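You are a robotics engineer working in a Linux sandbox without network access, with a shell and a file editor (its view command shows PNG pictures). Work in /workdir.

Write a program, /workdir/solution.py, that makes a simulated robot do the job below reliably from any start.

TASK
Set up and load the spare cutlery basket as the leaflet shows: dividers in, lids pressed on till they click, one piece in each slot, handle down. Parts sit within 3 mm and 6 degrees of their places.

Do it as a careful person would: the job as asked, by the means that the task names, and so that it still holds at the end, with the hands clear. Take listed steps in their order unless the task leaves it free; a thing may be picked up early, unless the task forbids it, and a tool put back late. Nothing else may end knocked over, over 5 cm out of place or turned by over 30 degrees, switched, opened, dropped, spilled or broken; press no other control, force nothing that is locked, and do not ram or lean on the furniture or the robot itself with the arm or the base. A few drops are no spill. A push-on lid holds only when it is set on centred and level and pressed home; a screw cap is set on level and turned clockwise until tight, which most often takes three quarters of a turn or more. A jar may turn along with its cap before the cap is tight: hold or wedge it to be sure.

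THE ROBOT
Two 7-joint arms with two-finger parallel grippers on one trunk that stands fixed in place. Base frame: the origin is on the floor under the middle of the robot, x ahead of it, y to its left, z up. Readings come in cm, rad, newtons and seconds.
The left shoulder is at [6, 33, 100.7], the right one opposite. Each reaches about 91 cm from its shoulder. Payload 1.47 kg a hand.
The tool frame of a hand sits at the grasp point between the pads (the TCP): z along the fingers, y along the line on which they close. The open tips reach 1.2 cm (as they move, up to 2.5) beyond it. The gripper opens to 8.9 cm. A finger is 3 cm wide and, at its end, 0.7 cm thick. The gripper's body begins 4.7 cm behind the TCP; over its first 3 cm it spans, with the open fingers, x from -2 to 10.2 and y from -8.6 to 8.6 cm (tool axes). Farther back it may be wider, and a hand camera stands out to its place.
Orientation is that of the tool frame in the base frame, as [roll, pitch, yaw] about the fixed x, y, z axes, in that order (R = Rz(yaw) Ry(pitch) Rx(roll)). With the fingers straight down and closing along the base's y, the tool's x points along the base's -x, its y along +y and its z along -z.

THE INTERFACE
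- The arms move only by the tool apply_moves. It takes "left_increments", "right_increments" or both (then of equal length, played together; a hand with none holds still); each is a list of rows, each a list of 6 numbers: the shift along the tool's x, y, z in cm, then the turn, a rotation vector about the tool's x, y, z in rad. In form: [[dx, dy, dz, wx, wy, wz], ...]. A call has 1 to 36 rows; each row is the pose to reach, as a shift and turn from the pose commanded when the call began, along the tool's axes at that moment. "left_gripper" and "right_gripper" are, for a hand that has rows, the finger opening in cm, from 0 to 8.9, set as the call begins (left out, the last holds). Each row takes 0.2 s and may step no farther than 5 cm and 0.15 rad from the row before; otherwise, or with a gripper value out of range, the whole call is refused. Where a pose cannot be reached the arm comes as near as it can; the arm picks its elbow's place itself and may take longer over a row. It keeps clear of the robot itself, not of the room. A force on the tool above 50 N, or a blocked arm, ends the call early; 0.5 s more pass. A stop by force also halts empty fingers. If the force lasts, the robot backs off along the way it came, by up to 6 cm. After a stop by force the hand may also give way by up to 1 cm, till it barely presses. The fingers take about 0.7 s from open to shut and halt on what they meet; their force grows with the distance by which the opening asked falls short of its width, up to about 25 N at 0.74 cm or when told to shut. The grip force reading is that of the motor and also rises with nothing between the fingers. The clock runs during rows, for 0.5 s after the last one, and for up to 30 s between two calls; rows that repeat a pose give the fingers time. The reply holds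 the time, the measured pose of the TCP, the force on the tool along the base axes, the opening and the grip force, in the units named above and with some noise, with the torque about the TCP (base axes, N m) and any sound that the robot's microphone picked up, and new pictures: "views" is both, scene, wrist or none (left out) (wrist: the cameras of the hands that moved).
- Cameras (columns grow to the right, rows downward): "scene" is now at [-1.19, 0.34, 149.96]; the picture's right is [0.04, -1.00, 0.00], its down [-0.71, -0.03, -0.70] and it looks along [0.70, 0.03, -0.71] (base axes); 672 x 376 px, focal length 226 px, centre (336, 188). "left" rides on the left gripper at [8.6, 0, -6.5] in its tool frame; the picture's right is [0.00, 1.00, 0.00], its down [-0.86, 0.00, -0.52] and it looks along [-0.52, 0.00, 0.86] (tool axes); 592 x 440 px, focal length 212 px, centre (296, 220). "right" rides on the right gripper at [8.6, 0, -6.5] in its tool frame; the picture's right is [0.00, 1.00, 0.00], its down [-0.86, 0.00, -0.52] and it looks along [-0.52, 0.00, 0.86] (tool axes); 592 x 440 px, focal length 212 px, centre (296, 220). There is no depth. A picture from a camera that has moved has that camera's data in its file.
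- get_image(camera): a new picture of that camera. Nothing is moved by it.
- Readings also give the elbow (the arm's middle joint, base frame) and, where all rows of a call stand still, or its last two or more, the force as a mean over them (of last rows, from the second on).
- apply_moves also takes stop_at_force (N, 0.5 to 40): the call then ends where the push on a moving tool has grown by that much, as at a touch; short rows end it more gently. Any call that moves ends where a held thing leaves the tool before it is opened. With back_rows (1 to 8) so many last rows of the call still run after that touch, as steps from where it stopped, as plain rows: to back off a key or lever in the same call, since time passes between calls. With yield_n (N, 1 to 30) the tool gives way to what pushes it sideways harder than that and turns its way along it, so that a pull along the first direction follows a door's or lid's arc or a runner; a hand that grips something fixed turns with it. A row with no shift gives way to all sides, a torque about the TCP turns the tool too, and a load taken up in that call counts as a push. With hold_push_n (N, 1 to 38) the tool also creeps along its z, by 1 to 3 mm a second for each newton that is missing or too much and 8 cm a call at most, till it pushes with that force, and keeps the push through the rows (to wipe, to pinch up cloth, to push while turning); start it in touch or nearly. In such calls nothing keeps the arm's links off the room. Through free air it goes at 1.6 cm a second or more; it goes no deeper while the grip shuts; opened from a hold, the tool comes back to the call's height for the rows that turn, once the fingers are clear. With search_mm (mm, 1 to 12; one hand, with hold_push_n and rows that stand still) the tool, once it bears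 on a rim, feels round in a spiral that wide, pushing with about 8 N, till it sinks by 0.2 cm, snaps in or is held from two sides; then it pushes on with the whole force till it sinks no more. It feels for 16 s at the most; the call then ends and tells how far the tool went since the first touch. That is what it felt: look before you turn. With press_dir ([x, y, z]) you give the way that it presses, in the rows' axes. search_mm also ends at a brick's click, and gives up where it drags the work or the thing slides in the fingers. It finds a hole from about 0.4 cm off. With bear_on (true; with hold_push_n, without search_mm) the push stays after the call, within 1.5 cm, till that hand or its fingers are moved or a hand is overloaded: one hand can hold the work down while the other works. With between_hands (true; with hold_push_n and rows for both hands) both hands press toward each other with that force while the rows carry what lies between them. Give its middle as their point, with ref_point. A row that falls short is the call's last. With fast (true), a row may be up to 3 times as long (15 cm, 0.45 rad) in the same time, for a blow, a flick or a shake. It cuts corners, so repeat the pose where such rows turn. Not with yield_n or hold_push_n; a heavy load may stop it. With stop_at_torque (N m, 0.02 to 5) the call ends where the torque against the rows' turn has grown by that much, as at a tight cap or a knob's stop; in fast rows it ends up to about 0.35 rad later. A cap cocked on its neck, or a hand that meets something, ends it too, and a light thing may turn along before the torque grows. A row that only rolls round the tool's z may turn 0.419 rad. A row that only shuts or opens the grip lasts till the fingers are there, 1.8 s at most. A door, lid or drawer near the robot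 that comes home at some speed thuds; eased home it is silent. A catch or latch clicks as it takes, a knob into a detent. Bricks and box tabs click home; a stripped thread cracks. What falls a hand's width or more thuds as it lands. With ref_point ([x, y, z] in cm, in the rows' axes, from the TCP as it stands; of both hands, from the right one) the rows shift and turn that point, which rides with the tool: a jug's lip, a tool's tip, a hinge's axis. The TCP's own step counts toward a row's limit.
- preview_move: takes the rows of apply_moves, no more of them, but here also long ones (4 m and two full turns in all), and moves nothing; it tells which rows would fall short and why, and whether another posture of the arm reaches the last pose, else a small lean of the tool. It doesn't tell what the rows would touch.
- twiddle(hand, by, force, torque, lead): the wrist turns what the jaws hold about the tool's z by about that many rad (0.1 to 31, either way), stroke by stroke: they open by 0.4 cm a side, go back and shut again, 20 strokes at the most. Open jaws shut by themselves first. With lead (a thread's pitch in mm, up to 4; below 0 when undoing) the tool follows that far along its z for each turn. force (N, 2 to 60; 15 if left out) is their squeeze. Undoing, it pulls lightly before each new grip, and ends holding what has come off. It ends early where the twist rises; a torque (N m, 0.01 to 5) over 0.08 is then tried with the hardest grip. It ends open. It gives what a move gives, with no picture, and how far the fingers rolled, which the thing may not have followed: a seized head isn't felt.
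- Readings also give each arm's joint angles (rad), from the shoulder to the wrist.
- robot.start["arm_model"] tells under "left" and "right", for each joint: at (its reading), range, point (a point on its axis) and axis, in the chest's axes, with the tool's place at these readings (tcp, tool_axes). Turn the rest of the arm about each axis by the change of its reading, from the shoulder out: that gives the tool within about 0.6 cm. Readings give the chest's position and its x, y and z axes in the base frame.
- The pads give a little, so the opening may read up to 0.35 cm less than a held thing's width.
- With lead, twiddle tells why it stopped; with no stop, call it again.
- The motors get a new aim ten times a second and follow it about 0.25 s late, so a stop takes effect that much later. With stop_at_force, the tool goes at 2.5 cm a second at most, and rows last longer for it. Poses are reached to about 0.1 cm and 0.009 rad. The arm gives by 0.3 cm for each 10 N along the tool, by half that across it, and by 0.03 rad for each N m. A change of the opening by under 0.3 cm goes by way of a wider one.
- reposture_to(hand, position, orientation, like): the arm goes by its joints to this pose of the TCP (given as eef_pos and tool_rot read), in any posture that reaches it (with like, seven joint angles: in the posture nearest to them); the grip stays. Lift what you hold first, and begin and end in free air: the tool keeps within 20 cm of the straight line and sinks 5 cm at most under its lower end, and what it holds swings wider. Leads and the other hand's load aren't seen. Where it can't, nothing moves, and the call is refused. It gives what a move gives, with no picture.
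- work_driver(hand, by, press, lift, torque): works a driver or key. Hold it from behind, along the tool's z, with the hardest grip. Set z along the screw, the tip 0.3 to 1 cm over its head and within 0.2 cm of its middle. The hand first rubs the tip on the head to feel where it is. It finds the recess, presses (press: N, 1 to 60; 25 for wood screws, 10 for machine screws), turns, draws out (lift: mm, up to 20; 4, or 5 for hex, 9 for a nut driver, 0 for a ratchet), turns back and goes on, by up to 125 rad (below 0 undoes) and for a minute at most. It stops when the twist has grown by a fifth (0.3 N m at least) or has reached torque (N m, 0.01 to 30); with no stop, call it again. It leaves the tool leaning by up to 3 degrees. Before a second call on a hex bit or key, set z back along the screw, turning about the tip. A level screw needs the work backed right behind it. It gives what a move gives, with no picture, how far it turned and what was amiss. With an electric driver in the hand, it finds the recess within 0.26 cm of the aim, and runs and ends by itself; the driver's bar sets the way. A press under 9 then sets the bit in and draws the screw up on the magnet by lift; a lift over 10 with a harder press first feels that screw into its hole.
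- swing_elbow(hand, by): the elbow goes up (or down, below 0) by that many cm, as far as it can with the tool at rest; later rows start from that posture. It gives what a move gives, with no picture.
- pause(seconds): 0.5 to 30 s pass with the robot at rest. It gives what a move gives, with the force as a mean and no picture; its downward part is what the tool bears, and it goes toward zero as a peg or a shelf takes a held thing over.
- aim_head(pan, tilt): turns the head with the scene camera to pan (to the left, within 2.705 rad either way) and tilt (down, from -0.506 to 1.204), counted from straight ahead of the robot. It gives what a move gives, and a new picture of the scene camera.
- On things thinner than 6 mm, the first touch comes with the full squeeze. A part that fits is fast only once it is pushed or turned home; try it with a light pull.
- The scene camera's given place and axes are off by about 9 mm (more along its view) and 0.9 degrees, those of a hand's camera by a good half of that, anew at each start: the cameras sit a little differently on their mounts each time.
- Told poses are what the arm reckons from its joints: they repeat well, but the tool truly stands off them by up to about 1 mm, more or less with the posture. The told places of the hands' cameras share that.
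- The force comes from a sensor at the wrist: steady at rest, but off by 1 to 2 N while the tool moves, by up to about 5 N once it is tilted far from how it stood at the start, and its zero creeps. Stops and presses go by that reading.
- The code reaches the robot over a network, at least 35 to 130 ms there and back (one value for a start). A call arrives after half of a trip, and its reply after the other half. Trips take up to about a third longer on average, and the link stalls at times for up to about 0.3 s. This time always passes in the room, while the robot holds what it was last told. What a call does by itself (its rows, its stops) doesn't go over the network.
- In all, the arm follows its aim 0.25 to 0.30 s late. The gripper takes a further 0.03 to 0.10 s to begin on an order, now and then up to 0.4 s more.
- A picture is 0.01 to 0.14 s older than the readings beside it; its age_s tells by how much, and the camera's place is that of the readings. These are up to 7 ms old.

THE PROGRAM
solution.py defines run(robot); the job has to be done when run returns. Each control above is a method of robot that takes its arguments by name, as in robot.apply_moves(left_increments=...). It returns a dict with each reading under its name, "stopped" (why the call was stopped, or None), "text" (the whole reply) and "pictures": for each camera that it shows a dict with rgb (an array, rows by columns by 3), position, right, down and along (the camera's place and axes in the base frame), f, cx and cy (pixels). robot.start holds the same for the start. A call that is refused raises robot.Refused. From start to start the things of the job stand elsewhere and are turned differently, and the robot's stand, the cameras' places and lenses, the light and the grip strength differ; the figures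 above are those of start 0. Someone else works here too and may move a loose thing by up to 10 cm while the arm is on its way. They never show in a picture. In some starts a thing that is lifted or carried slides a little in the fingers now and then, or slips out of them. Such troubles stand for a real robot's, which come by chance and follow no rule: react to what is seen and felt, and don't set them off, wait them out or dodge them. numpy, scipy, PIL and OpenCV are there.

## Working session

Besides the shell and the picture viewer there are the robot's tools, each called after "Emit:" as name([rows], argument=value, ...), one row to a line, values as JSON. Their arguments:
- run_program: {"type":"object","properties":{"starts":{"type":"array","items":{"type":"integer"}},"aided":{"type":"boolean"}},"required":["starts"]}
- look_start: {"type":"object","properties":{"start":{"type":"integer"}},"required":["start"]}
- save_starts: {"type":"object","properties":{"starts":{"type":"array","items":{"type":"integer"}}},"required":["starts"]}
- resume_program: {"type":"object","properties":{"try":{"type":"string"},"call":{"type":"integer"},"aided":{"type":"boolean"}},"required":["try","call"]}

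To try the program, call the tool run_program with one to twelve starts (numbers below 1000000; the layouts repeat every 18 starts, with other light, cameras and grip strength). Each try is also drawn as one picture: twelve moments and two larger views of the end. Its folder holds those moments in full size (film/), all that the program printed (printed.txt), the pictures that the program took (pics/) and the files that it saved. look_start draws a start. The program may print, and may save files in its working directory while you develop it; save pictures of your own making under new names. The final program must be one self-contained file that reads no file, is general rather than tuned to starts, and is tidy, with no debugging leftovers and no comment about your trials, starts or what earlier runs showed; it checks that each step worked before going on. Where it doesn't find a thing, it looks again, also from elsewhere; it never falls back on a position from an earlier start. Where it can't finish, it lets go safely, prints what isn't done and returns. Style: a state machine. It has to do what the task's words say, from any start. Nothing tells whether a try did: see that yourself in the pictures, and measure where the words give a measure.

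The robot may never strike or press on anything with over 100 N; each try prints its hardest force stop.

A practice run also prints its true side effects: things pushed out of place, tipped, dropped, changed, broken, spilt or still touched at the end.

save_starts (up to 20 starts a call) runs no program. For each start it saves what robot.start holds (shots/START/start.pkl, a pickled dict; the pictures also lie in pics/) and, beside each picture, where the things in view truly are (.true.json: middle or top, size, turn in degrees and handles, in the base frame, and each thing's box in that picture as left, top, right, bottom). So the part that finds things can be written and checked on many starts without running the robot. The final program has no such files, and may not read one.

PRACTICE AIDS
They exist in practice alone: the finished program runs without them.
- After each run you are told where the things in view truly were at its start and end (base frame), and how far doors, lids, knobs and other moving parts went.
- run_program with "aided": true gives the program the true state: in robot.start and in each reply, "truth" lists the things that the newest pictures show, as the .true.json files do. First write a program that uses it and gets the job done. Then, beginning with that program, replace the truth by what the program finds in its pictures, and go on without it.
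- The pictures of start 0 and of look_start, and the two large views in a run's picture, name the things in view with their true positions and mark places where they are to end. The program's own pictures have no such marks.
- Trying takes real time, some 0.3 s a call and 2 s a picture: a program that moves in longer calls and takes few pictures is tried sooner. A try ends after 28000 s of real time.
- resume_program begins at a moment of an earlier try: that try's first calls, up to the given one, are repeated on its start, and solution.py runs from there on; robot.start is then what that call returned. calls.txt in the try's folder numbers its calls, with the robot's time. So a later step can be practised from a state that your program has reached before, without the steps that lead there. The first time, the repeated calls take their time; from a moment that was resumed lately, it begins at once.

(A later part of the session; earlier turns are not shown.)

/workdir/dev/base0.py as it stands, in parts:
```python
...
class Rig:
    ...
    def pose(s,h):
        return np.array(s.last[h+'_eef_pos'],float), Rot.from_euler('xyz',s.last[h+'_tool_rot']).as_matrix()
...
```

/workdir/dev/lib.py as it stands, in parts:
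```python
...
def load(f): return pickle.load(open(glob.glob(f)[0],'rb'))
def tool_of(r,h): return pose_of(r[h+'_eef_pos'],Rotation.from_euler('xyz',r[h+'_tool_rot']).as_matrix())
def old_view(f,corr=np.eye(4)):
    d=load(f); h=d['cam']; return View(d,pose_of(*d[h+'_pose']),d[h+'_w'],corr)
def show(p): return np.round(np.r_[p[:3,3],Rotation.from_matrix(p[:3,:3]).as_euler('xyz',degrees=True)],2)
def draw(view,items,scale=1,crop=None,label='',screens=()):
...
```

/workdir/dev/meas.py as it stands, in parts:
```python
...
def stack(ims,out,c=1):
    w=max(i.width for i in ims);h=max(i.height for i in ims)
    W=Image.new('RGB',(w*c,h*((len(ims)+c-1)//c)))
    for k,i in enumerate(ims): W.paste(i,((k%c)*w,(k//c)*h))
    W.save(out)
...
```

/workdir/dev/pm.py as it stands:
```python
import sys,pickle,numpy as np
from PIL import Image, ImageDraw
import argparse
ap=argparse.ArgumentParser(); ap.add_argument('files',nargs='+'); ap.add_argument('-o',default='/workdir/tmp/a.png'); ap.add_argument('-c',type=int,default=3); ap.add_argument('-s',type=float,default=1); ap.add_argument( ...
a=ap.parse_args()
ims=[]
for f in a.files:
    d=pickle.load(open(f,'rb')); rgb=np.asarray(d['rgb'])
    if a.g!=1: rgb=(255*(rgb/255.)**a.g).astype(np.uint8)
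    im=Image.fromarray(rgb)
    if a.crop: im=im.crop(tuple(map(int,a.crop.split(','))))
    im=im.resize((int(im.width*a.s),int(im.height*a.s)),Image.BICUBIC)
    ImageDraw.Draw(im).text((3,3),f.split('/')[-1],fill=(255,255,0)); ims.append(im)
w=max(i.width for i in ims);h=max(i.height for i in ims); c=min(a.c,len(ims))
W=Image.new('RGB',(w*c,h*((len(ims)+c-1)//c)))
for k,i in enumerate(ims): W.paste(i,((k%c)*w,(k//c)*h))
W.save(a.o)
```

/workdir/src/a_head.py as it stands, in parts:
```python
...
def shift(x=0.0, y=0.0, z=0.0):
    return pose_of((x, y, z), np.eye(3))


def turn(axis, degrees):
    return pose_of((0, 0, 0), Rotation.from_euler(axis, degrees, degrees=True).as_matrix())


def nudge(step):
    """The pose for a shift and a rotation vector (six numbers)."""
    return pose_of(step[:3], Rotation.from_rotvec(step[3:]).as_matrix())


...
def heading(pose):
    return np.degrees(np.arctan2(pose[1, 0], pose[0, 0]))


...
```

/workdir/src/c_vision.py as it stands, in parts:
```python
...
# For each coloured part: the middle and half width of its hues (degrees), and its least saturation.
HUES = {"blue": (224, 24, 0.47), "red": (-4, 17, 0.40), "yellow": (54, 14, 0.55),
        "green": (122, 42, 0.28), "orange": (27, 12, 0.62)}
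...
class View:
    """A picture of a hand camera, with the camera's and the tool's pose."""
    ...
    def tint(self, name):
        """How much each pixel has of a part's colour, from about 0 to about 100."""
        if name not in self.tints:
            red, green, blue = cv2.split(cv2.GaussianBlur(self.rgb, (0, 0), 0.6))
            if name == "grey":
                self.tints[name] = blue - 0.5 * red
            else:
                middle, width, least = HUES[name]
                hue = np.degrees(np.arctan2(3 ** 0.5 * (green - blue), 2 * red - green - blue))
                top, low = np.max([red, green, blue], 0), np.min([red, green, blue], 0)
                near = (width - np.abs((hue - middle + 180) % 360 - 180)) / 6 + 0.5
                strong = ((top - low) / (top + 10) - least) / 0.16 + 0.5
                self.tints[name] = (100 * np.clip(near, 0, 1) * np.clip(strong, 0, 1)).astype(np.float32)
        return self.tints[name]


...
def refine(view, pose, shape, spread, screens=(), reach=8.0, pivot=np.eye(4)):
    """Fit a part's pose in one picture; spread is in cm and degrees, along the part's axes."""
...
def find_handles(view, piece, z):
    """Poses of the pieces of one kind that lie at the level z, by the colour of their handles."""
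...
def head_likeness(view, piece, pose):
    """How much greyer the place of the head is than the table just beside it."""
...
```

View /workdir/tmp/a.png

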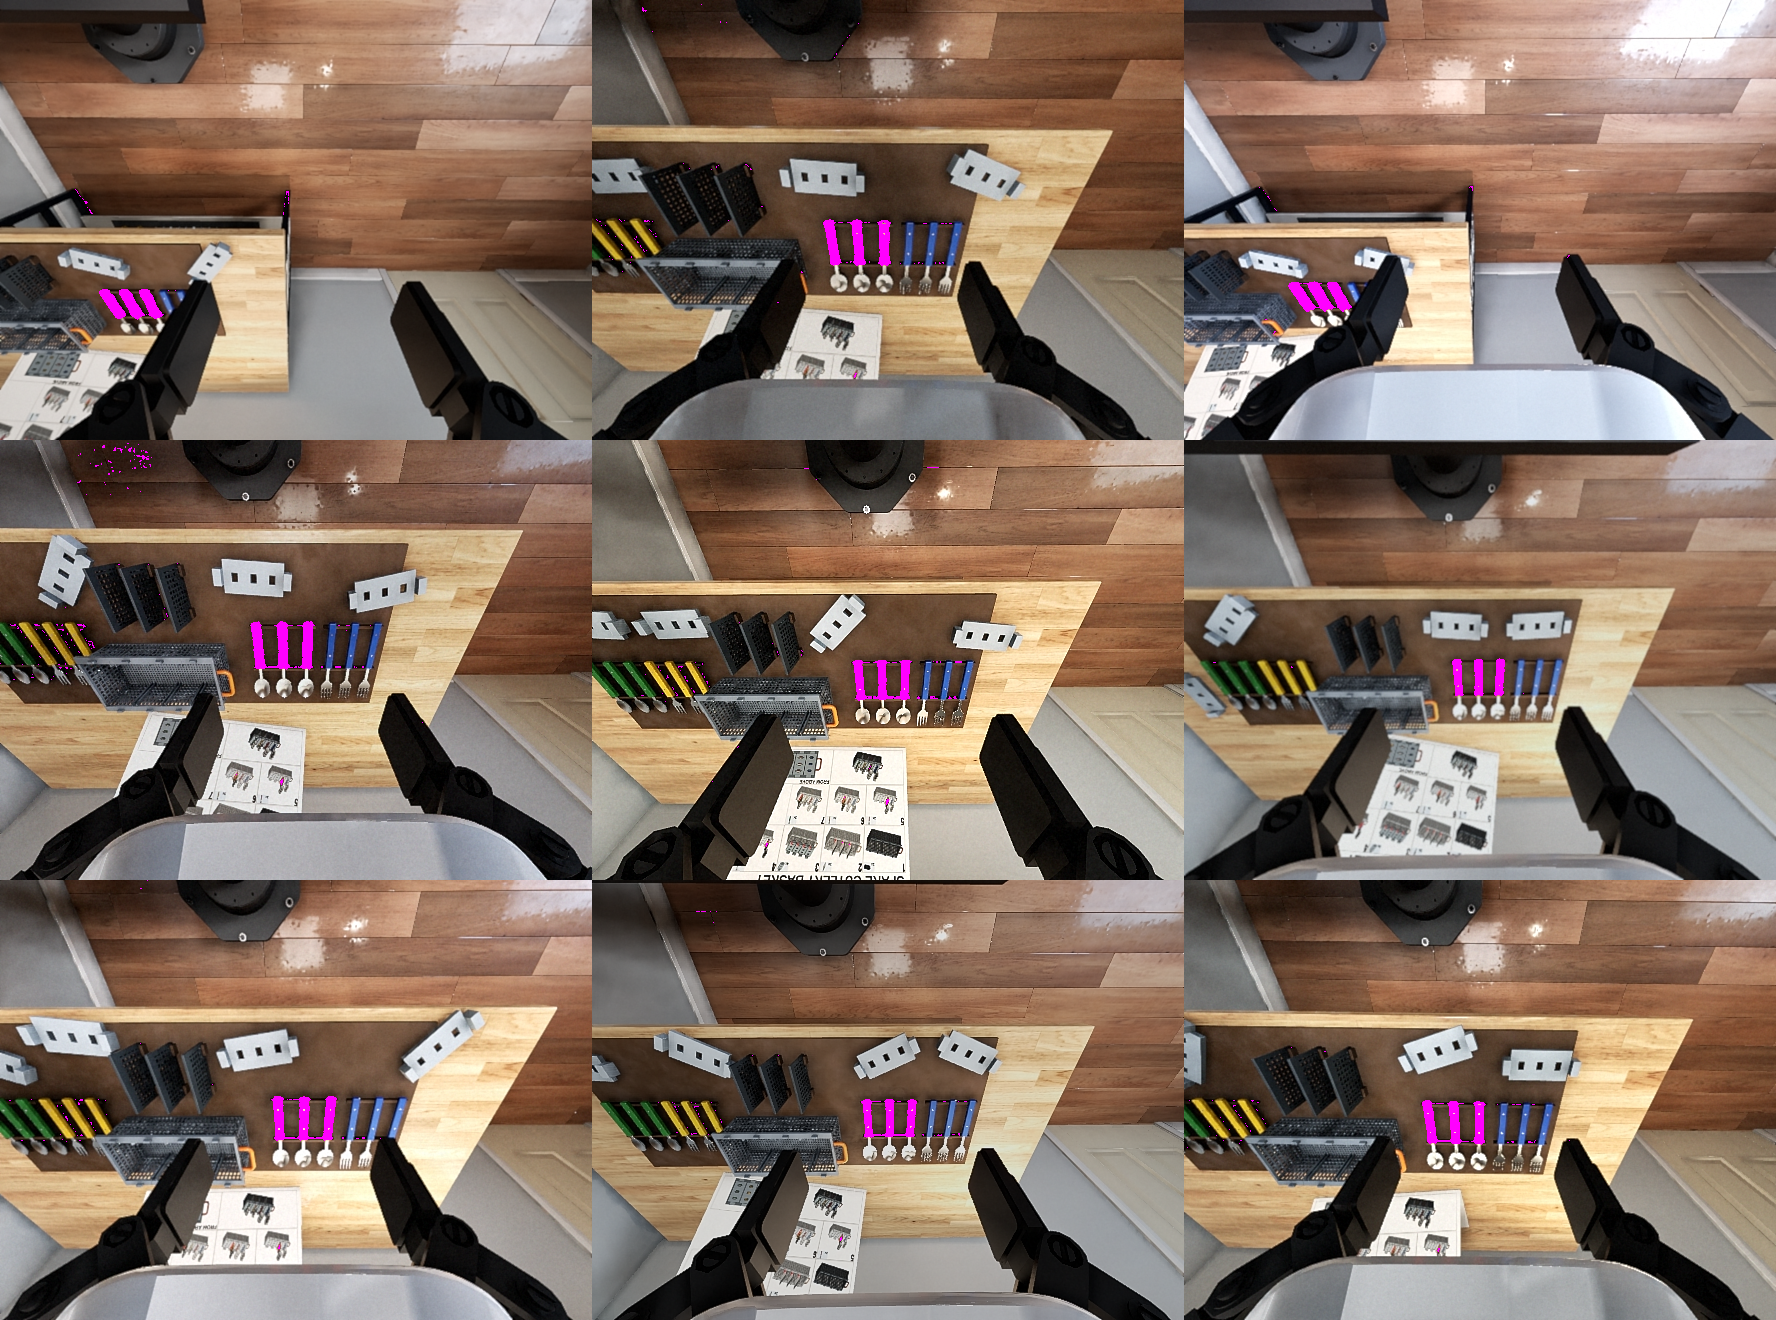

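```bash
cd /workdir && python3 - <<'E'
s=open('src/c_vision.py').read()
s=s.replace("""                self.tints[name] = (100 * np.clip(near, 0, 1) * np.clip(strong, 0, 1)).astype(np.float32)
""","""                amount = ((top - low) * np.clip(near, 0, 1) * np.clip(strong, 0, 1)).astype(np.float32)
                fullest = np.maximum(cv2.dilate(amount, np.ones((13, 13))), 40)
                self.tints[name] = 100 * np.minimum(amount / (0.85 * fullest), 1)
""")
s=s.replace('"red": (-4, 17, 0.40)','"red": (-2, 16, 0.42)')
open('src/c_vision.py','w').write(s)
E
cat > dev/t5.py <<'E'
from lib import *
for i in range(18):
    s=load(f'/workdir/shots/{i}/start.pkl'); o=[]
    for h in ('left','right'):
        v=View(s['pictures'][h],tool_of(s,h),8.88,np.eye(4))
        o.append([ (len(H),int(sum(abs(heading(p))<20 for p in H))) for H in [find_handles(v,k,76.2) for k in PIECES]])
    print(i,*o)
C=nudge(np.r_[-0.42,0.21,-0.02, np.radians([-0.42,0.1,-0.84])])
ims=[]
for f in ['runs/005_start6/s008_top.pkl','runs/005_start6/s016_cut.pkl','runs/005_start6/s017_cut.pkl','runs/005_start6/s027_cut.pkl','runs/005_start6/s028_cut.pkl','runs/008_start6/s007_cutpre.pkl']:
    v=old_view('/workdir/'+f,C); it=[]
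    print(f,show(v.camera))
    for k in PIECES:
        for p in find_handles(v,k,76.2):
            r=refine(v,p,k,(1,1,.4,5,3,5),reach=5,pivot=shift(k.handle/2)); print(k.tint,show(p)[[0,1,5]],show(r.pose),round(r.share,2),[round(float(head_likeness(v,k,q)),2) for q in (r.pose,r.pose@shift(k.handle)@turn('z',180))]); it.append((r.pose,k))
    ims.append(draw(v,it))
stack(ims,'tmp/a.png',3)
E
python3 dev/t5.py
```

```text
0 [(0, 0), (0, 0), (0, 0), (0, 0)] [(3, 3), (1, 1), (3, 3), (1, 0)]
1 [(0, 0), (3, 3), (2, 2), (0, 0)] [(3, 3), (3, 3), (3, 3), (3, 3)]
2 [(2, 2), (3, 3), (3, 1), (0, 0)] [(3, 3), (3, 3), (3, 3), (3, 3)]
3 [(0, 0), (3, 3), (3, 2), (2, 2)] [(0, 0), (3, 2), (3, 3), (3, 3)]
4 [(0, 0), (1, 1), (0, 0), (0, 0)] [(0, 0), (0, 0), (0, 0), (3, 2)]
5 [(3, 3), (3, 3), (3, 2), (1, 0)] [(3, 3), (3, 3), (3, 3), (3, 3)]
6 [(3, 3), (3, 3), (2, 2), (1, 0)] [(2, 2), (3, 3), (3, 3), (3, 3)]
7 [(3, 3), (3, 3), (2, 2), (1, 1)] [(3, 3), (3, 3), (3, 3), (3, 3)]
8 [(3, 3), (3, 3), (3, 2), (3, 1)] [(3, 3), (3, 3), (3, 3), (3, 3)]
9 [(0, 0), (3, 3), (3, 3), (3, 3)] [(2, 2), (3, 3), (3, 3), (2, 2)]
10 [(0, 0), (3, 3), (2, 1), (1, 1)] [(3, 3), (3, 3), (3, 3), (3, 3)]
11 [(0, 0), (3, 3), (3, 1), (2, 2)] [(3, 3), (3, 3), (3, 3), (3, 3)]
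12 [(1, 1), (3, 3), (3, 1), (1, 1)] [(2, 2), (3, 2), (3, 3), (3, 3)]
13 [(2, 2), (3, 3), (2, 1), (1, 0)] [(3, 3), (3, 3), (3, 3), (3, 3)]
14 [(0, 0), (3, 3), (3, 3), (3, 3)] [(3, 3), (3, 3), (3, 3), (3, 3)]
15 [(3, 3), (3, 3), (2, 2), (2, 1)] [(0, 0), (2, 1), (1, 1), (2, 2)]
16 [(2, 2), (3, 3), (3, 3), (1, 0)] [(3, 3), (3, 2), (3, 3), (3, 3)]
17 [(2, 2), (3, 3), (1, 1), (2, 2)] [(3, 3), (3, 3), (3, 3), (3, 2)]
runs/005_start6/s008_top.pkl [ 59.02  -5.09 108.07 179.56  -0.18 -89.09]
blue [48.28 36.55 -1.58] [ 48.25  36.06  76.12 -11.07  -0.49   0.08] 0.95 [0.12, -0.0]
blue [48.27 31.85  0.99] [48.32 31.46 76.34 -1.09  0.42  0.77] 0.93 [0.19, 0.02]
blue [48.26 27.71 -1.46] [48.38 26.99 76.43 -2.67  0.89  1.34] 0.98 [0.17, -0.03]
red [48.26 22.6   1.17] [48.39 22.15 76.45 -1.91 -0.33  4.22] 0.57 [0.05, -0.03]
red [48.26 17.48  0.59] [48.4  17.09 76.43 -0.59  0.14  4.1 ] 0.61 [0.05, 0.06]
red [48.34 12.58 -0.84] [48.36 12.01 76.04  0.26  0.02  4.68] 0.59 [0.1, 0.06]
yellow [  58.75  -24.1  -179.18] [  58.04  -23.87   76.18    0.02    0.11 -179.58] 0.71 [0.06, 0.08]
yellow [ 48.3  -28.4   -0.17] [ 48.44 -28.24  76.29  -0.77  -0.1    0.37] 1.0 [0.31, 0.06]
yellow [ 48.38 -32.82   0.09] [ 48.43 -32.89  76.    -0.76  -0.5    0.65] 1.0 [0.31, 0.0]
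green [ 48.43 -37.24   0.05] [ 48.45 -37.55  75.89   2.2   -0.57   0.72] 0.98 [0.22, -0.01]
green [ 48.47 -41.8    0.69] [ 48.51 -41.82  76.08   3.41  -0.02   0.24] 0.94 [0.25, 0.02]
green [ 48.44 -46.03  -0.1 ] [ 48.53 -46.26  76.07   7.43   0.14   0.01] 0.95 [0.17, -0.02]
runs/005_start6/s016_cut.pkl [ 55.94 -29.1   97.07 179.35  -0.29 -89.07]
yellow [ 48.55 -24.13   3.93] [ 48.55 -23.67  76.07  13.63   0.94   0.41] 0.98 [0.13, 0.02]
yellow [ 48.55 -28.27   0.76] [ 48.56 -28.21  76.05  -6.32  -1.58   0.  ] 1.0 [0.11, -0.02]
yellow [ 48.53 -32.6   -0.05] [ 48.59 -32.65  76.15   4.1   -0.63   0.24] 1.0 [0.14, -0.0]
green [ 48.6  -37.13  -0.55] [ 48.63 -37.17  76.25   2.58   0.27   0.05] 0.9 [0.23, -0.04]
green [ 49.01 -41.8    1.83] [ 48.61 -41.5   76.41   0.11   0.11   0.16] 0.98 [0.26, 0.06]
green [ 48.59 -46.06  -0.14] [ 48.66 -46.03  76.25   2.54   0.31  -0.12] 0.96 [0.3, 0.06]
runs/005_start6/s017_cut.pkl [ 55.91 -35.04  91.05 179.51  -0.09 -89.08]
yellow [ 48.29 -23.57   0.87] [ 48.37 -23.71  76.08  -1.78  -0.1    0.48] 1.0 [0.18, 0.06]
yellow [ 48.37 -32.65   1.49] [ 48.41 -32.51  76.06   2.11  -0.81   0.13] 0.86 [0.11, -0.0]
green [ 48.4  -37.08   0.46] [ 48.47 -37.08  76.2    2.69   0.53   0.14] 0.93 [0.16, 0.0]
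green [ 48.45 -41.11  -2.9 ] [ 48.46 -41.5   76.12   3.01  -0.44   0.29] 0.99 [0.23, 0.02]
green [ 48.47 -46.03   1.42] [ 48.49 -46.04  76.01   0.54  -0.51   0.65] 1.0 [0.31, 0.06]
runs/005_start6/s027_cut.pkl [ 57.79  21.77 104.   179.45  -0.19 -89.07]
blue [49.21 36.03 -1.26] [48.6  35.73 75.89  1.68  0.3   1.02] 0.86 [0.13, 0.06]
blue [48.85 31.09  3.  ] [48.7  31.71 75.35 -0.03 -2.57 -1.25] 0.56 [0.1, 0.01]
blue [48.89 26.9   1.87] [48.75 26.93 75.42  0.45 -1.03  1.75] 0.62 [0.1, -0.02]
red [48.76 22.25  1.17] [48.81 22.38 76.1  -1.31  0.72  0.45] 0.58 [0.19, 0.01]
red [48.84 17.25  0.95] [48.88 17.42 76.02  2.51 -0.11 -0.15] 0.67 [0.17, 0.01]
red [48.97 12.21  1.3 ] [48.97 11.88 75.64 -0.9  -1.58  1.22] 0.62 [0.17, 0.0]
runs/005_start6/s028_cut.pkl [ 57.79  21.8   92.01 179.49  -0.23 -89.1 ]
blue [48.56 35.32  2.56] [48.55 35.7  75.8  -7.26  0.96  2.02] 0.96 [0.14, 0.06]
blue [48.68 26.75  2.6 ] [48.65 27.04 75.65  1.47 -0.33  0.84] 0.85 [0.09, 0.01]
red [48.74 22.25  0.71] [48.71 22.22 75.61 -4.69 -1.68  0.83] 0.99 [0.14, -0.01]
red [48.85 17.3   0.94] [48.82 17.17 75.64 -2.57 -0.08  0.8 ] 0.77 [0.16, 0.0]
runs/008_start6/s007_cutpre.pkl [ 54.54 -23.46 100.05 178.6   -0.12 -89.28]
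yellow [ 48.41 -23.92   1.84] [ 48.41 -23.78  75.99  -0.19  -1.57   0.23] 1.0 [0.12, 0.0]
yellow [ 48.46 -32.65   0.39] [ 48.48 -32.65  76.17   1.32  -0.31   0.59] 1.0 [0.19, -0.02]
green [ 48.41 -37.12  -0.1 ] [ 48.49 -37.18  76.13  -0.03   0.19   0.19] 0.95 [0.27, -0.0]
green [ 48.46 -41.57   0.04] [ 48.52 -41.68  76.05   0.67   0.32   0.03] 0.98 [0.26, 0.01]
green [ 48.52 -45.99   0.07] [ 48.53 -46.06  76.13   4.7    0.44  -0.19] 0.96 [0.22, -0.04]
```

View /workdir/tmp/a.png

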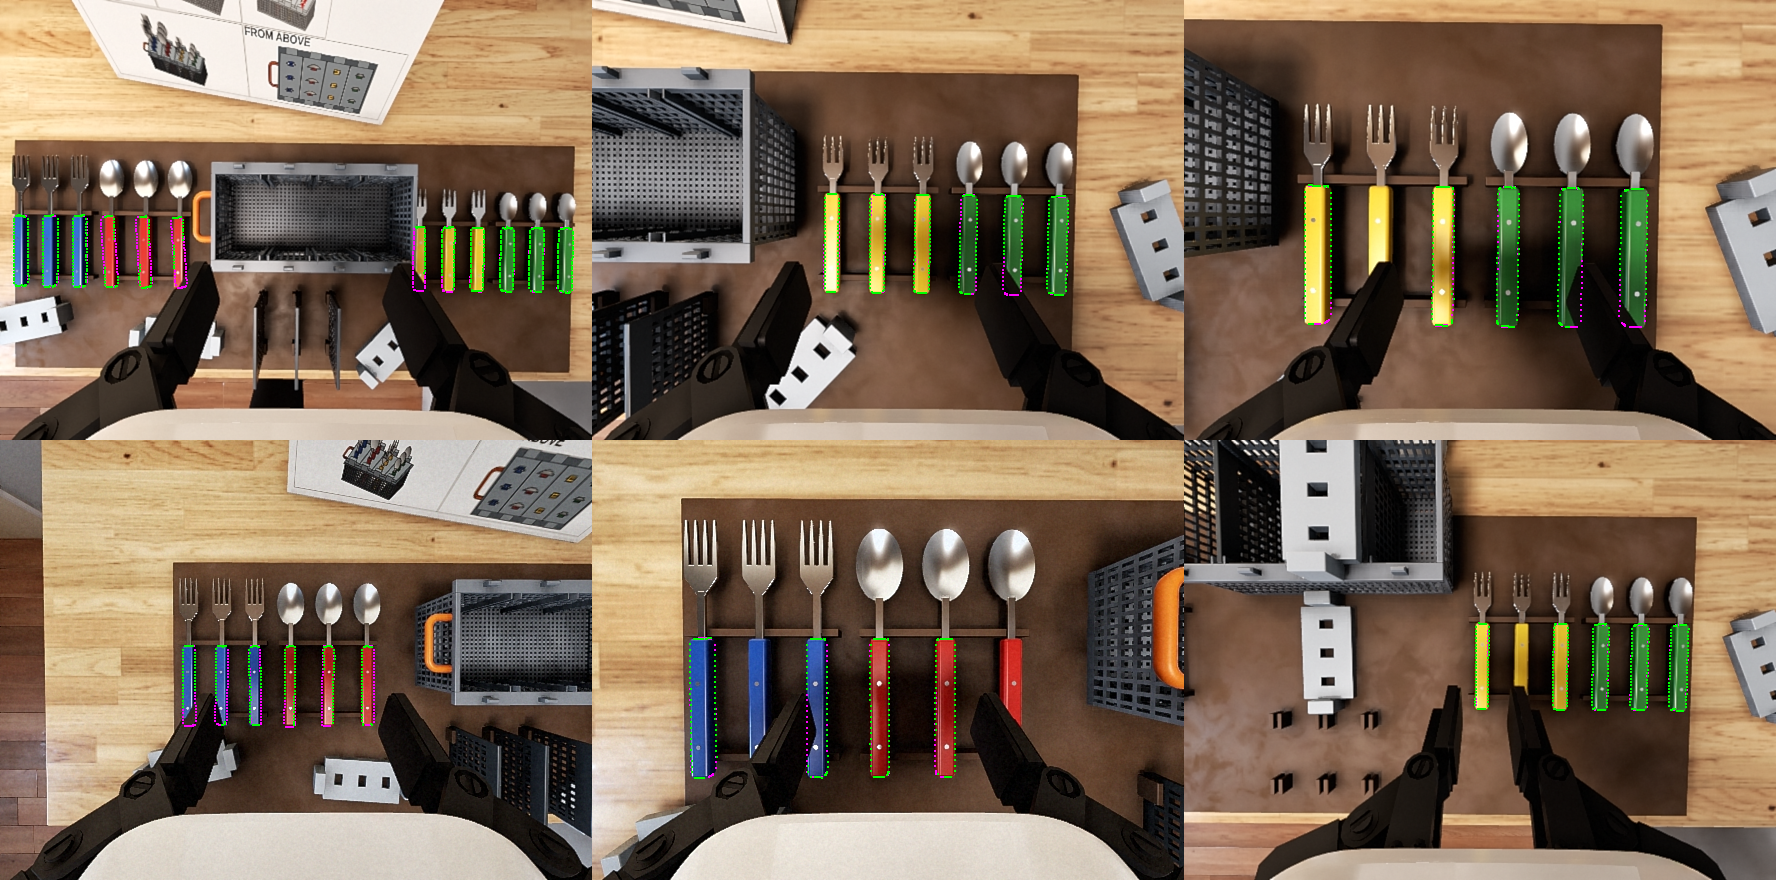

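```bash
cd /workdir && cut -c1-150 runs/008_start6/calls.txt | sed -n '1,110p'; cut -c1-230 runs/008_start6/printed.txt | grep -v '^   T' | sed -n '40,85p'
```

```text
1 2.4 s apply_moves
2 4.8 s reposture_to
3 10.8 s reposture_to
4 12.7 s apply_moves
5 13.9 s apply_moves
6 15.2 s apply_moves
7 15.3 s get_image
8 17.0 s apply_moves
9 19.0 s apply_moves
10 19.1 s get_image
11 19.1 s get_image
12 20.7 s apply_moves
13 24.5 s apply_moves
14 24.6 s get_image
15 25.9 s apply_moves
16 27.4 s apply_moves
17 27.5 s get_image
18 27.6 s get_image
19 29.5 s apply_moves
20 30.7 s apply_moves
21 32.2 s apply_moves
22 34.0 s apply_moves
23 36.0 s apply_moves
24 36.0 s get_image
25 36.2 s get_image
26 37.8 s apply_moves
27 41.4 s apply_moves
28 41.5 s get_image
29 42.9 s apply_moves
30 44.2 s apply_moves
31 44.3 s get_image
32 44.3 s get_image
33 46.3 s apply_moves
34 47.5 s apply_moves
35 48.8 s apply_moves
36 50.6 s apply_moves
37 52.5 s apply_moves
38 52.6 s get_image
39 52.6 s get_image
40 54.2 s apply_moves
41 58.0 s apply_moves
42 58.0 s get_image
43 59.4 s apply_moves
44 60.8 s apply_moves
45 60.8 s get_image
46 60.9 s get_image
47 63.0 s apply_moves
48 66.2 s apply_moves
49 72.0 s reposture_to
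50 73.3 s apply_moves
51 75.3 s apply_moves
52 77.2 s apply_moves
53 79.1 s apply_moves
54 81.3 s apply_moves
55 82.2 s apply_moves
56 85.9 s apply_moves
57 85.9 s get_image
58 87.3 s apply_moves
59 88.2 s apply_moves
60 88.3 s get_image
61 89.7 s apply_moves
62 90.4 s apply_moves
63 95.1 s apply_moves
64 96.1 s apply_moves
65 97.6 s apply_moves
66 98.4 s apply_moves
67 103.2 s apply_moves
68 104.1 s apply_moves
69 104.9 s apply_moves
70 104.9 s get_image
71 106.0 s apply_moves
72 108.4 s reposture_to
73 109.6 s apply_moves
74 111.5 s apply_moves
75 113.1 s apply_moves
76 115.1 s apply_moves
77 118.4 s apply_moves
78 119.4 s apply_moves
79 124.3 s apply_moves
80 124.4 s get_image
81 125.7 s apply_moves
82 126.7 s apply_moves
83 126.8 s get_image
84 128.4 s apply_moves
85 129.3 s apply_moves
86 136.3 s apply_moves
87 137.3 s apply_moves
88 138.1 s apply_moves
89 138.1 s get_image
90 141.3 s apply_moves
91 142.9 s reposture_to
92 142.9 s get_image
93 144.4 s apply_moves
94 145.3 s apply_moves
95 146.9 s apply_moves
96 148.0 s apply_moves
97 149.4 s apply_moves
98 152.8 s apply_moves
99 157.2 s apply_moves
100 158.6 s apply_moves
101 159.7 s apply_moves
102 159.8 s get_image
103 163.1 s apply_moves
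104 166.7 s apply_moves
105 170.0 s reposture_to
106 170.1 s get_image
107 171.2 s apply_moves
108 173.2 s apply_moves
109 175.2 s apply_moves
110 176.5 s apply_moves
r -> [ 52.48 -23.8   78.02] err [-0.02  0.   -0.01] [-0.1 -0.1  0.1] F [0.2, -0.1, 0.9] w 2.81 q [0.1, 0.3, -0.1, 2.3, -2.0, 0.0, 2.1] t 145.3 stops so far: 1, the hardest at 50 N
r -> [ 52.48 -23.8   78.02] err [-0.01  0.01 -0.05] [-0.1  0.   0.2] F [0.4, 0.0, 0.9] w 1.41 q [0.1, 0.3, -0.1, 2.3, -2.0, 0.0, 2.1] t 146.9 stops so far: 1, the hardest at 50 N
r -> [ 52.48 -23.8   81.02] err [-0.07 -0.04 -0.04] [-0.1  0.1  0.2] F [0.3, -0.2, 0.5] w 1.41 q [0.2, 0.2, -0.2, 2.4, -1.6, -0.0, 1.6] t 148.0 stops so far: 1, the hardest at 50 N
r -> [ 42.48 -23.8   83.02] err [-0.02  0.03 -0.04] [-0.2  0.1  0.2] F [-0.3, 0.3, 0.1] w 1.41 q [0.2, -0.2, -0.1, 2.8, -1.6, 0.1, 1.6] t 149.4 stops so far: 1, the hardest at 50 N
r -> [43.   -2.28 83.02] err [-0.01  0.03  0.01] [-0.1 -0.2  0.1] F [-0.9, -0.1, -0.8] w 1.41 q [0.7, 0.5, 0.1, 1.8, -0.4, 1.3, 2.6] t 152.8 stops so far: 1, the hardest at 50 N
r -> [43.   -2.28 77.02] err [-0.02 -0.06  0.71] [-0.1 -0.2  0.2] F [-0.9, -0.2, 0.3] w 1.41 q [0.7, 0.6, 0.1, 1.8, -0.4, 1.2, 2.7] t 157.2 stops so far: 1, the hardest at 50 N stopped in row 19 (right hand): the force on the tool
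r -> [42.98 -2.34 77.73] err [0. 0. 0.] [0. 0. 0.] F [-0.8, 0.0, -0.5] w 2.59 q [0.7, 0.6, 0.1, 1.8, -0.4, 1.2, 2.7] t 158.6 stops so far: 1, the hardest at 50 N
r -> [43.   -2.28 86.02] err [0.01 0.05 0.03] [0.1 0.  0.1] F [-0.8, -0.2, -0.3] w 2.59 q [0.8, 0.5, 0.1, 1.7, -0.4, 1.4, 2.6] t 159.7 stops so far: 1, the hardest at 50 N
r -> [ 43.  -30.5 100. ] err [-0.08  0.04 -0.04] [0.2 0.2 0. ] F [-0.5, -0.1, 0.1] w 2.59 q [0.5, -0.4, -0.4, 2.3, -0.1, 1.2, 0.2] t 163.1 stops so far: 1, the hardest at 50 N
r -> [ 43.  -30.5 100. ] err [-0.08  0.05 -0.11] [ 0.2  0.2 -0.3] F [0.1, -0.5, 0.8] w 2.59 q [1.1, -0.8, -1.2, 2.3, 0.0, 1.1, -1.6] t 166.7 stops so far: 1, the hardest at 50 N
l rep [43.  -2.3 89.4] err [-0.02 -0.06 -0.05] [ 0.1 -0.   0.1] F [-0.3, 0.4, 0.1] w 2.59 q [0.6, 0.2, 0.2, 2.0, -0.1, 0.9, 2.4] t 170.0 stops so far: 1, the hardest at 50 N
l -> [43.  -2.3 80.4] err [-0.01 -0.06  0.01] [ 0.1 -0.1  0.1] F [-0.2, 0.1, 0.6] w 2.81 q [0.6, 0.4, 0.2, 2.1, -0.1, 0.7, 2.4] t 171.2 stops so far: 1, the hardest at 50 N
l -> [43.  -2.3 77.4] err [-0.02 -0.02 -0.01] [ 0.  -0.1  0.1] F [-0.2, 0.3, 0.4] w 2.81 q [0.6, 0.4, 0.1, 2.1, -0.1, 0.6, 2.4] t 173.2 stops so far: 1, the hardest at 50 N
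l -> [43.  -2.3 77.4] err [-0.01 -0.01  0.  ] [ 0.  -0.1  0.1] F [-0.2, 0.3, 0.5] w 1.41 q [0.6, 0.4, 0.1, 2.1, -0.1, 0.6, 2.4] t 175.2 stops so far: 1, the hardest at 50 N
l -> [43.  -2.3 85.4] err [-0.03  0.03  0.05] [ 0.  -0.1  0.1] F [-0.1, 0.3, 0.2] w 1.41 q [0.6, 0.3, 0.2, 2.0, -0.1, 0.8, 2.4] t 176.5 stops so far: 1, the hardest at 50 N
r -> [ 43.   -16.46  87.81] err [-0.02 -0.02 -0.07] [ 0.1  0.2 -0.3] F [0.6, -0.7, 1.0] w 3.4 q [1.6, -0.7, -1.5, 2.6, 0.1, 0.5, -1.6] t 178.7 stops so far: 1, the hardest at 50 N
r -> [ 43.   -12.93  84.28] err [-0.03  0.06 -0.03] [ 0.1  0.2 -0.3] F [0.7, -1.1, 1.2] w 3.4 q [1.8, -0.7, -1.7, 2.6, 0.2, 0.4, -1.6] t 180.2 stops so far: 1, the hardest at 50 N
r -> [ 43.   -12.93  84.28] err [-0.03  0.04 -0.02] [ 0.1  0.2 -0.3] F [-0.3, -0.6, 1.6] w 1.89 q [1.8, -0.7, -1.7, 2.6, 0.2, 0.4, -1.6] t 181.7 stops so far: 1, the hardest at 50 N
l -> [43.  -2.3 85.4] err [-0.02  0.02  0.  ] [ 0.  -0.2  0.2] F [-0.2, 0.2, 0.2] w 3.0 q [0.6, 0.3, 0.2, 2.0, -0.1, 0.8, 2.4] t 183.1 stops so far: 1, the hardest at 50 N
l -> [43.   1.7 91.4] err [-0.04  0.02  0.01] [ 0.  -0.2  0.1] F [-0.3, 0.3, 0.0] w 3.0 q [0.6, 0.1, 0.1, 2.1, -0.0, 1.0, 2.3] t 184.3 stops so far: 1, the hardest at 50 N
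l -> [43.  22.5 95. ] err [-0.01  0.06  0.03] [-0.1 -0.2  0.2] F [-0.4, 0.2, 0.4] w 3.0 q [0.3, -0.3, -0.1, 2.4, -0.0, 1.0, 1.9] t 186.4 stops so far: 1, the hardest at 50 N
r -> [ 43.   -12.93  92.28] err [-0.01  0.06 -0.07] [-0.   0.2 -0.3] F [0.7, -0.7, 0.6] w 1.89 q [1.6, -0.7, -1.3, 2.6, 0.2, 0.6, -1.5] t 187.7 stops so far: 1, the hardest at 50 N
r -> [ 53.42 -10.45 101.83] err [ 0.06 -0.04 -0.05] [ 0.   0.4 -0.4] F [0.5, 0.3, 1.1] w 1.89 q [1.3, -0.3, -0.7, 2.3, -1.2, 0.6, -1.7] t 191.8 stops so far: 1, the hardest at 50 N
r -> [ 61.42 -10.45  99.13] err [ 0.09 -0.01  0.14] [ 0.1  0.  -0.3] F [-0.5, 0.2, 4.1] w 1.89 q [1.2, 0.1, -0.9, 2.2, -0.9, 0.3, -2.0] t 193.4 stops so far: 1, the hardest at 50 N
r -> [ 61.42 -10.45  97.33] err [0.16 0.   1.95] [-0.  -0.1 -0.3] F [0.5, 0.4, 1.6] w 1.89 q [1.2, 0.1, -0.9, 2.2, -0.9, 0.3, -2.0] t 194.8 stops so far: 1, the hardest at 50 N stopped in row 4 (right hand): the force on the tool 
r -> [ 61.58 -10.45  99.28] err [-0.01  0.03 -0.32] [ 0.5 -0.1 -0.6] F [0.4, 1.0, 7.6] w 1.89 q [1.2, 0.1, -0.8, 2.2, -0.9, 0.3, -1.9] t 212.0 the right tool went since the first touch: [0.04, 0.05, -0.29] stops so far: 1, the har
r -> [ 61.57 -10.42  89.53] err [-0.01 -0.05  9.43] [-0.  -0.1  0.2] F [0.2, 0.6, 2.1] w 1.89 q [1.2, 0.1, -0.8, 2.2, -0.9, 0.3, -1.9] t 213.0 stops so far: 1, the hardest at 50 N stopped in row 2 (right hand): the force on the to
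r -> [ 61.56 -10.47  98.96] err [ 0.02 -0.09 -0.04] [-0.4  0.6  0.5] F [0.4, 0.5, 1.1] w 3.37 q [1.2, 0.1, -0.8, 2.2, -0.9, 0.3, -2.0] t 214.4 stops so far: 1, the hardest at 50 N
r -> [ 57.32 -10.47 103.2 ] err [-0.02 -0.13  0.01] [-0.4  0.4  0.5] F [0.3, 0.3, 0.8] w 3.37 q [1.2, -0.1, -0.8, 2.2, -1.0, 0.5, -1.9] t 215.8 stops so far: 1, the hardest at 50 N
r -> [ 45. -25. 105.] err [ 0.16 -0.11  0.25] [-0.5  0.4  0.6] F [-0.3, 0.1, 0.3] w 3.37 q [1.2, -0.4, -0.8, 2.1, -0.3, 1.4, -1.6] t 218.7 stops so far: 1, the hardest at 50 N
r rep [ 50.48 -37.1   90.02] err [-0.01  0.02  0.05] [ 0.3 -0.1 -0. ] F [0.5, 0.7, 0.5] w 3.37 q [-0.2, -0.2, 0.2, 2.7, 0.4, 0.1, -0.4] t 221.0 stops so far: 1, the hardest at 50 N
r -> [ 52.48 -37.1   81.02] err [ 0.02  0.03 -0.01] [-0.  -0.3  0.1] F [0.4, 0.4, 0.6] w 2.77 q [-0.1, 0.2, 0.2, 2.4, 1.8, -0.1, -1.8] t 222.7 stops so far: 1, the hardest at 50 N
r -> [ 52.48 -37.1   78.02] err [-0.02 -0.01  0.01] [-0.   0.1 -0. ] F [0.0, 0.0, 1.0] w 2.77 q [0.1, 0.3, -0.1, 2.3, 2.2, -0.0, -2.1] t 223.7 stops so far: 1, the hardest at 50 N
r -> [ 52.48 -37.1   78.02] err [-0.02  0.03 -0.  ] [-0.   0.2  0.1] F [0.2, 0.3, 0.9] w 1.41 q [0.1, 0.3, -0.1, 2.3, 2.2, -0.0, -2.1] t 225.3 stops so far: 1, the hardest at 50 N
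r -> [ 52.48 -37.1   81.02] err [ 0.05  0.07 -0.02] [-0.  -0.1 -0. ] F [0.3, 0.4, -0.1] w 1.41 q [-0.1, 0.2, 0.2, 2.4, 1.8, -0.1, -1.8] t 226.5 stops so far: 1, the hardest at 50 N
r -> [ 42.48 -37.1   83.02] err [-0.05  0.03 -0.04] [-0. -0. -0.] F [0.2, 0.2, 0.5] w 1.41 q [0.0, -0.1, 0.1, 2.7, 1.8, -0.1, -1.7] t 228.0 stops so far: 1, the hardest at 50 N
r -> [43.   -2.28 83.02] err [-0.1  -3.68 -0.06] [0.1 0.1 9.8] F [-0.7, 0.0, -0.5] w 1.41 q [-2.1, -1.0, 2.7, 1.2, 3.1, -1.3, -1.0] t 231.5 right hand out of reach, approached as far as the arm can: row 13 (row 13: the arm would m
r -> [43.   -2.28 77.02] err [ 0.07 -0.96  1.45] [-0.1 -0.1 -0. ] F [-0.7, 0.2, -0.5] w 1.41 q [-2.1, -1.1, 2.8, 1.0, 3.1, -1.3, -0.9] t 236.0 right hand out of reach, approached as far as the arm can: row 20 (row 20: the arm woul
r -> [43.07 -3.24 78.47] err [0.   0.   0.01] [0. 0. 0.] F [-0.8, 0.3, -0.4] w 2.59 q [-2.1, -1.1, 2.8, 1.0, 3.1, -1.3, -0.9] t 237.4 stops so far: 1, the hardest at 50 N
r -> [43.   -2.28 86.02] err [ 0.06 -0.86 -7.45] [0. 0. 0.] F [-0.5, 0.2, -0.2] w 2.59 q [-2.1, -1.1, 2.8, 1.0, 3.1, -1.3, -0.9] t 238.1 right hand out of reach, approached as far as the arm can: row 1 (row 1: the arm would meet t
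r -> [ 43.  -30.5 100. ] err [-0.23  4.03 -3.21] [ -3.7  -3.9 -11.7] F [-0.2, 0.0, 0.4] w 2.59 q [-2.7, -0.2, 3.0, 1.9, 3.1, -1.1, -2.7] t 241.1 right hand out of reach, approached as far as the arm can: row 12 (row 12: joint 3, 5
r -> [ 43.  -30.5 100. ] err [-0.23  4.06 -3.23] [-31.5  33.6 -98.7] F [-0.1, -0.1, 0.3] w 2.59 q [-2.7, -0.1, 3.0, 1.9, 3.1, -1.1, -2.7] t 241.9 right hand out of reach, approached as far as the arm can: row 1 (row 1: joint 3, 5 
l rep [43.  -2.3 89.4] err [-0.03 -0.01 -0.03] [-0.  0.  0.] F [-0.4, 0.5, 0.4] w 3.0 q [0.6, 0.2, 0.2, 2.0, -0.1, 0.9, 2.4] t 243.5 stops so far: 1, the hardest at 50 N
l -> [43.  -2.3 80.4] err [-0.03 -0.03  0.07] [-0.1  0.1  0. ] F [-0.3, 0.3, 0.9] w 2.81 q [0.6, 0.4, 0.1, 2.1, -0.1, 0.7, 2.4] t 244.7 stops so far: 1, the hardest at 50 N
l -> [43.  -2.3 77.4] err [-0.04  0.    0.  ] [-0.   0.1  0. ] F [-0.6, 0.5, 0.7] w 2.81 q [0.6, 0.4, 0.1, 2.1, -0.1, 0.6, 2.4] t 246.7 stops so far: 1, the hardest at 50 N
l -> [43.  -2.3 77.4] err [-0.04  0.    0.02] [-0.   0.1  0. ] F [-0.7, 0.2, 0.9] w 1.41 q [0.6, 0.4, 0.1, 2.1, -0.1, 0.6, 2.4] t 248.2 stops so far: 1, the hardest at 50 N
```

```bash
cd /workdir && python3 - <<'E'
import pickle,numpy as np
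s=pickle.load(open('shots/6/start.pkl','rb'))
print(s.keys())
for h in ('left','right'):
    m=s['arm_model'][h]
    for k,v in m.items(): print(h,k,np.round(v,3).tolist())
print(s['chest position'],s['chest axes'])
print(s['text'])
E
```

```text
dict_keys(['stopped', 'text', 'time', 'left_eef_pos', 'left_tool_rot', 'left_wrist_force', 'left_torque', 'left_gripper_width', 'left_gripper_force', 'left_joint angles', 'left_elbow', 'right_eef_pos', 'right_tool_rot', 'right_wrist_force', 'right_torque', 'right_gripper_width', 'right_gripper_force', 'right_joint angles', 'right_elbow', 'chest position', 'chest axes', 'head pan, tilt', 'pictures', 'arm_model'])
left at [0.66, -0.351, -0.257, 2.06, -0.088, 1.422, -2.711]
left range [[-3.054, 3.054], [-2.025, 2.059], [-3.054, 3.054], [-0.052, 3.159], [-3.054, 3.054], [-1.658, 3.107], [-3.054, 3.054]]
left point [[6.0, 33.0, 0.0], [6.0, 33.0, 0.0], [-1.95, 39.17, 27.52], [2.64, 37.3, 29.26], [34.74, 23.3, 31.83], [34.74, 23.3, 31.83], [41.65, 20.13, 22.14]]
left axis [[0.0, 0.0, -1.0], [0.613, 0.79, 0.0], [0.271, -0.211, -0.939], [0.404, 0.91, -0.087], [-0.899, 0.413, 0.148], [0.418, 0.909, 0.0], [-0.0, 0.0, 1.0]]Traceback (most recent call last):
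  File "<stdin>", line 6, in <module>
    return _wrapfunc(a, 'round', decimals=decimals, out=out)
    return _wrapit(obj, method, *args, **kwds)
    result = getattr(arr, method)(*args, **kwds)
numpy._core._exceptions._UFuncOutputCastingError: Cannot cast ufunc 'multiply' output from dtype('float64') to dtype('bool') with casting rule 'same_kind'
```

```bash
cd /workdir && python3 dev/pm.py runs/006_start6/s001_dgrip.pkl runs/006_start6/s003_dover.pkl runs/006_start6/s007_dover.pkl runs/006_start6/s011_dover.pkl runs/006_start6/s012_din.pkl runs/006_start6/s013_din.pkl runs/005_start6/s013_div.pkl runs/005_start6/s018_divside.pkl runs/005_start6/s019_divside.pkl -c 3 -o tmp/a.png
```

```text
(no output)
```

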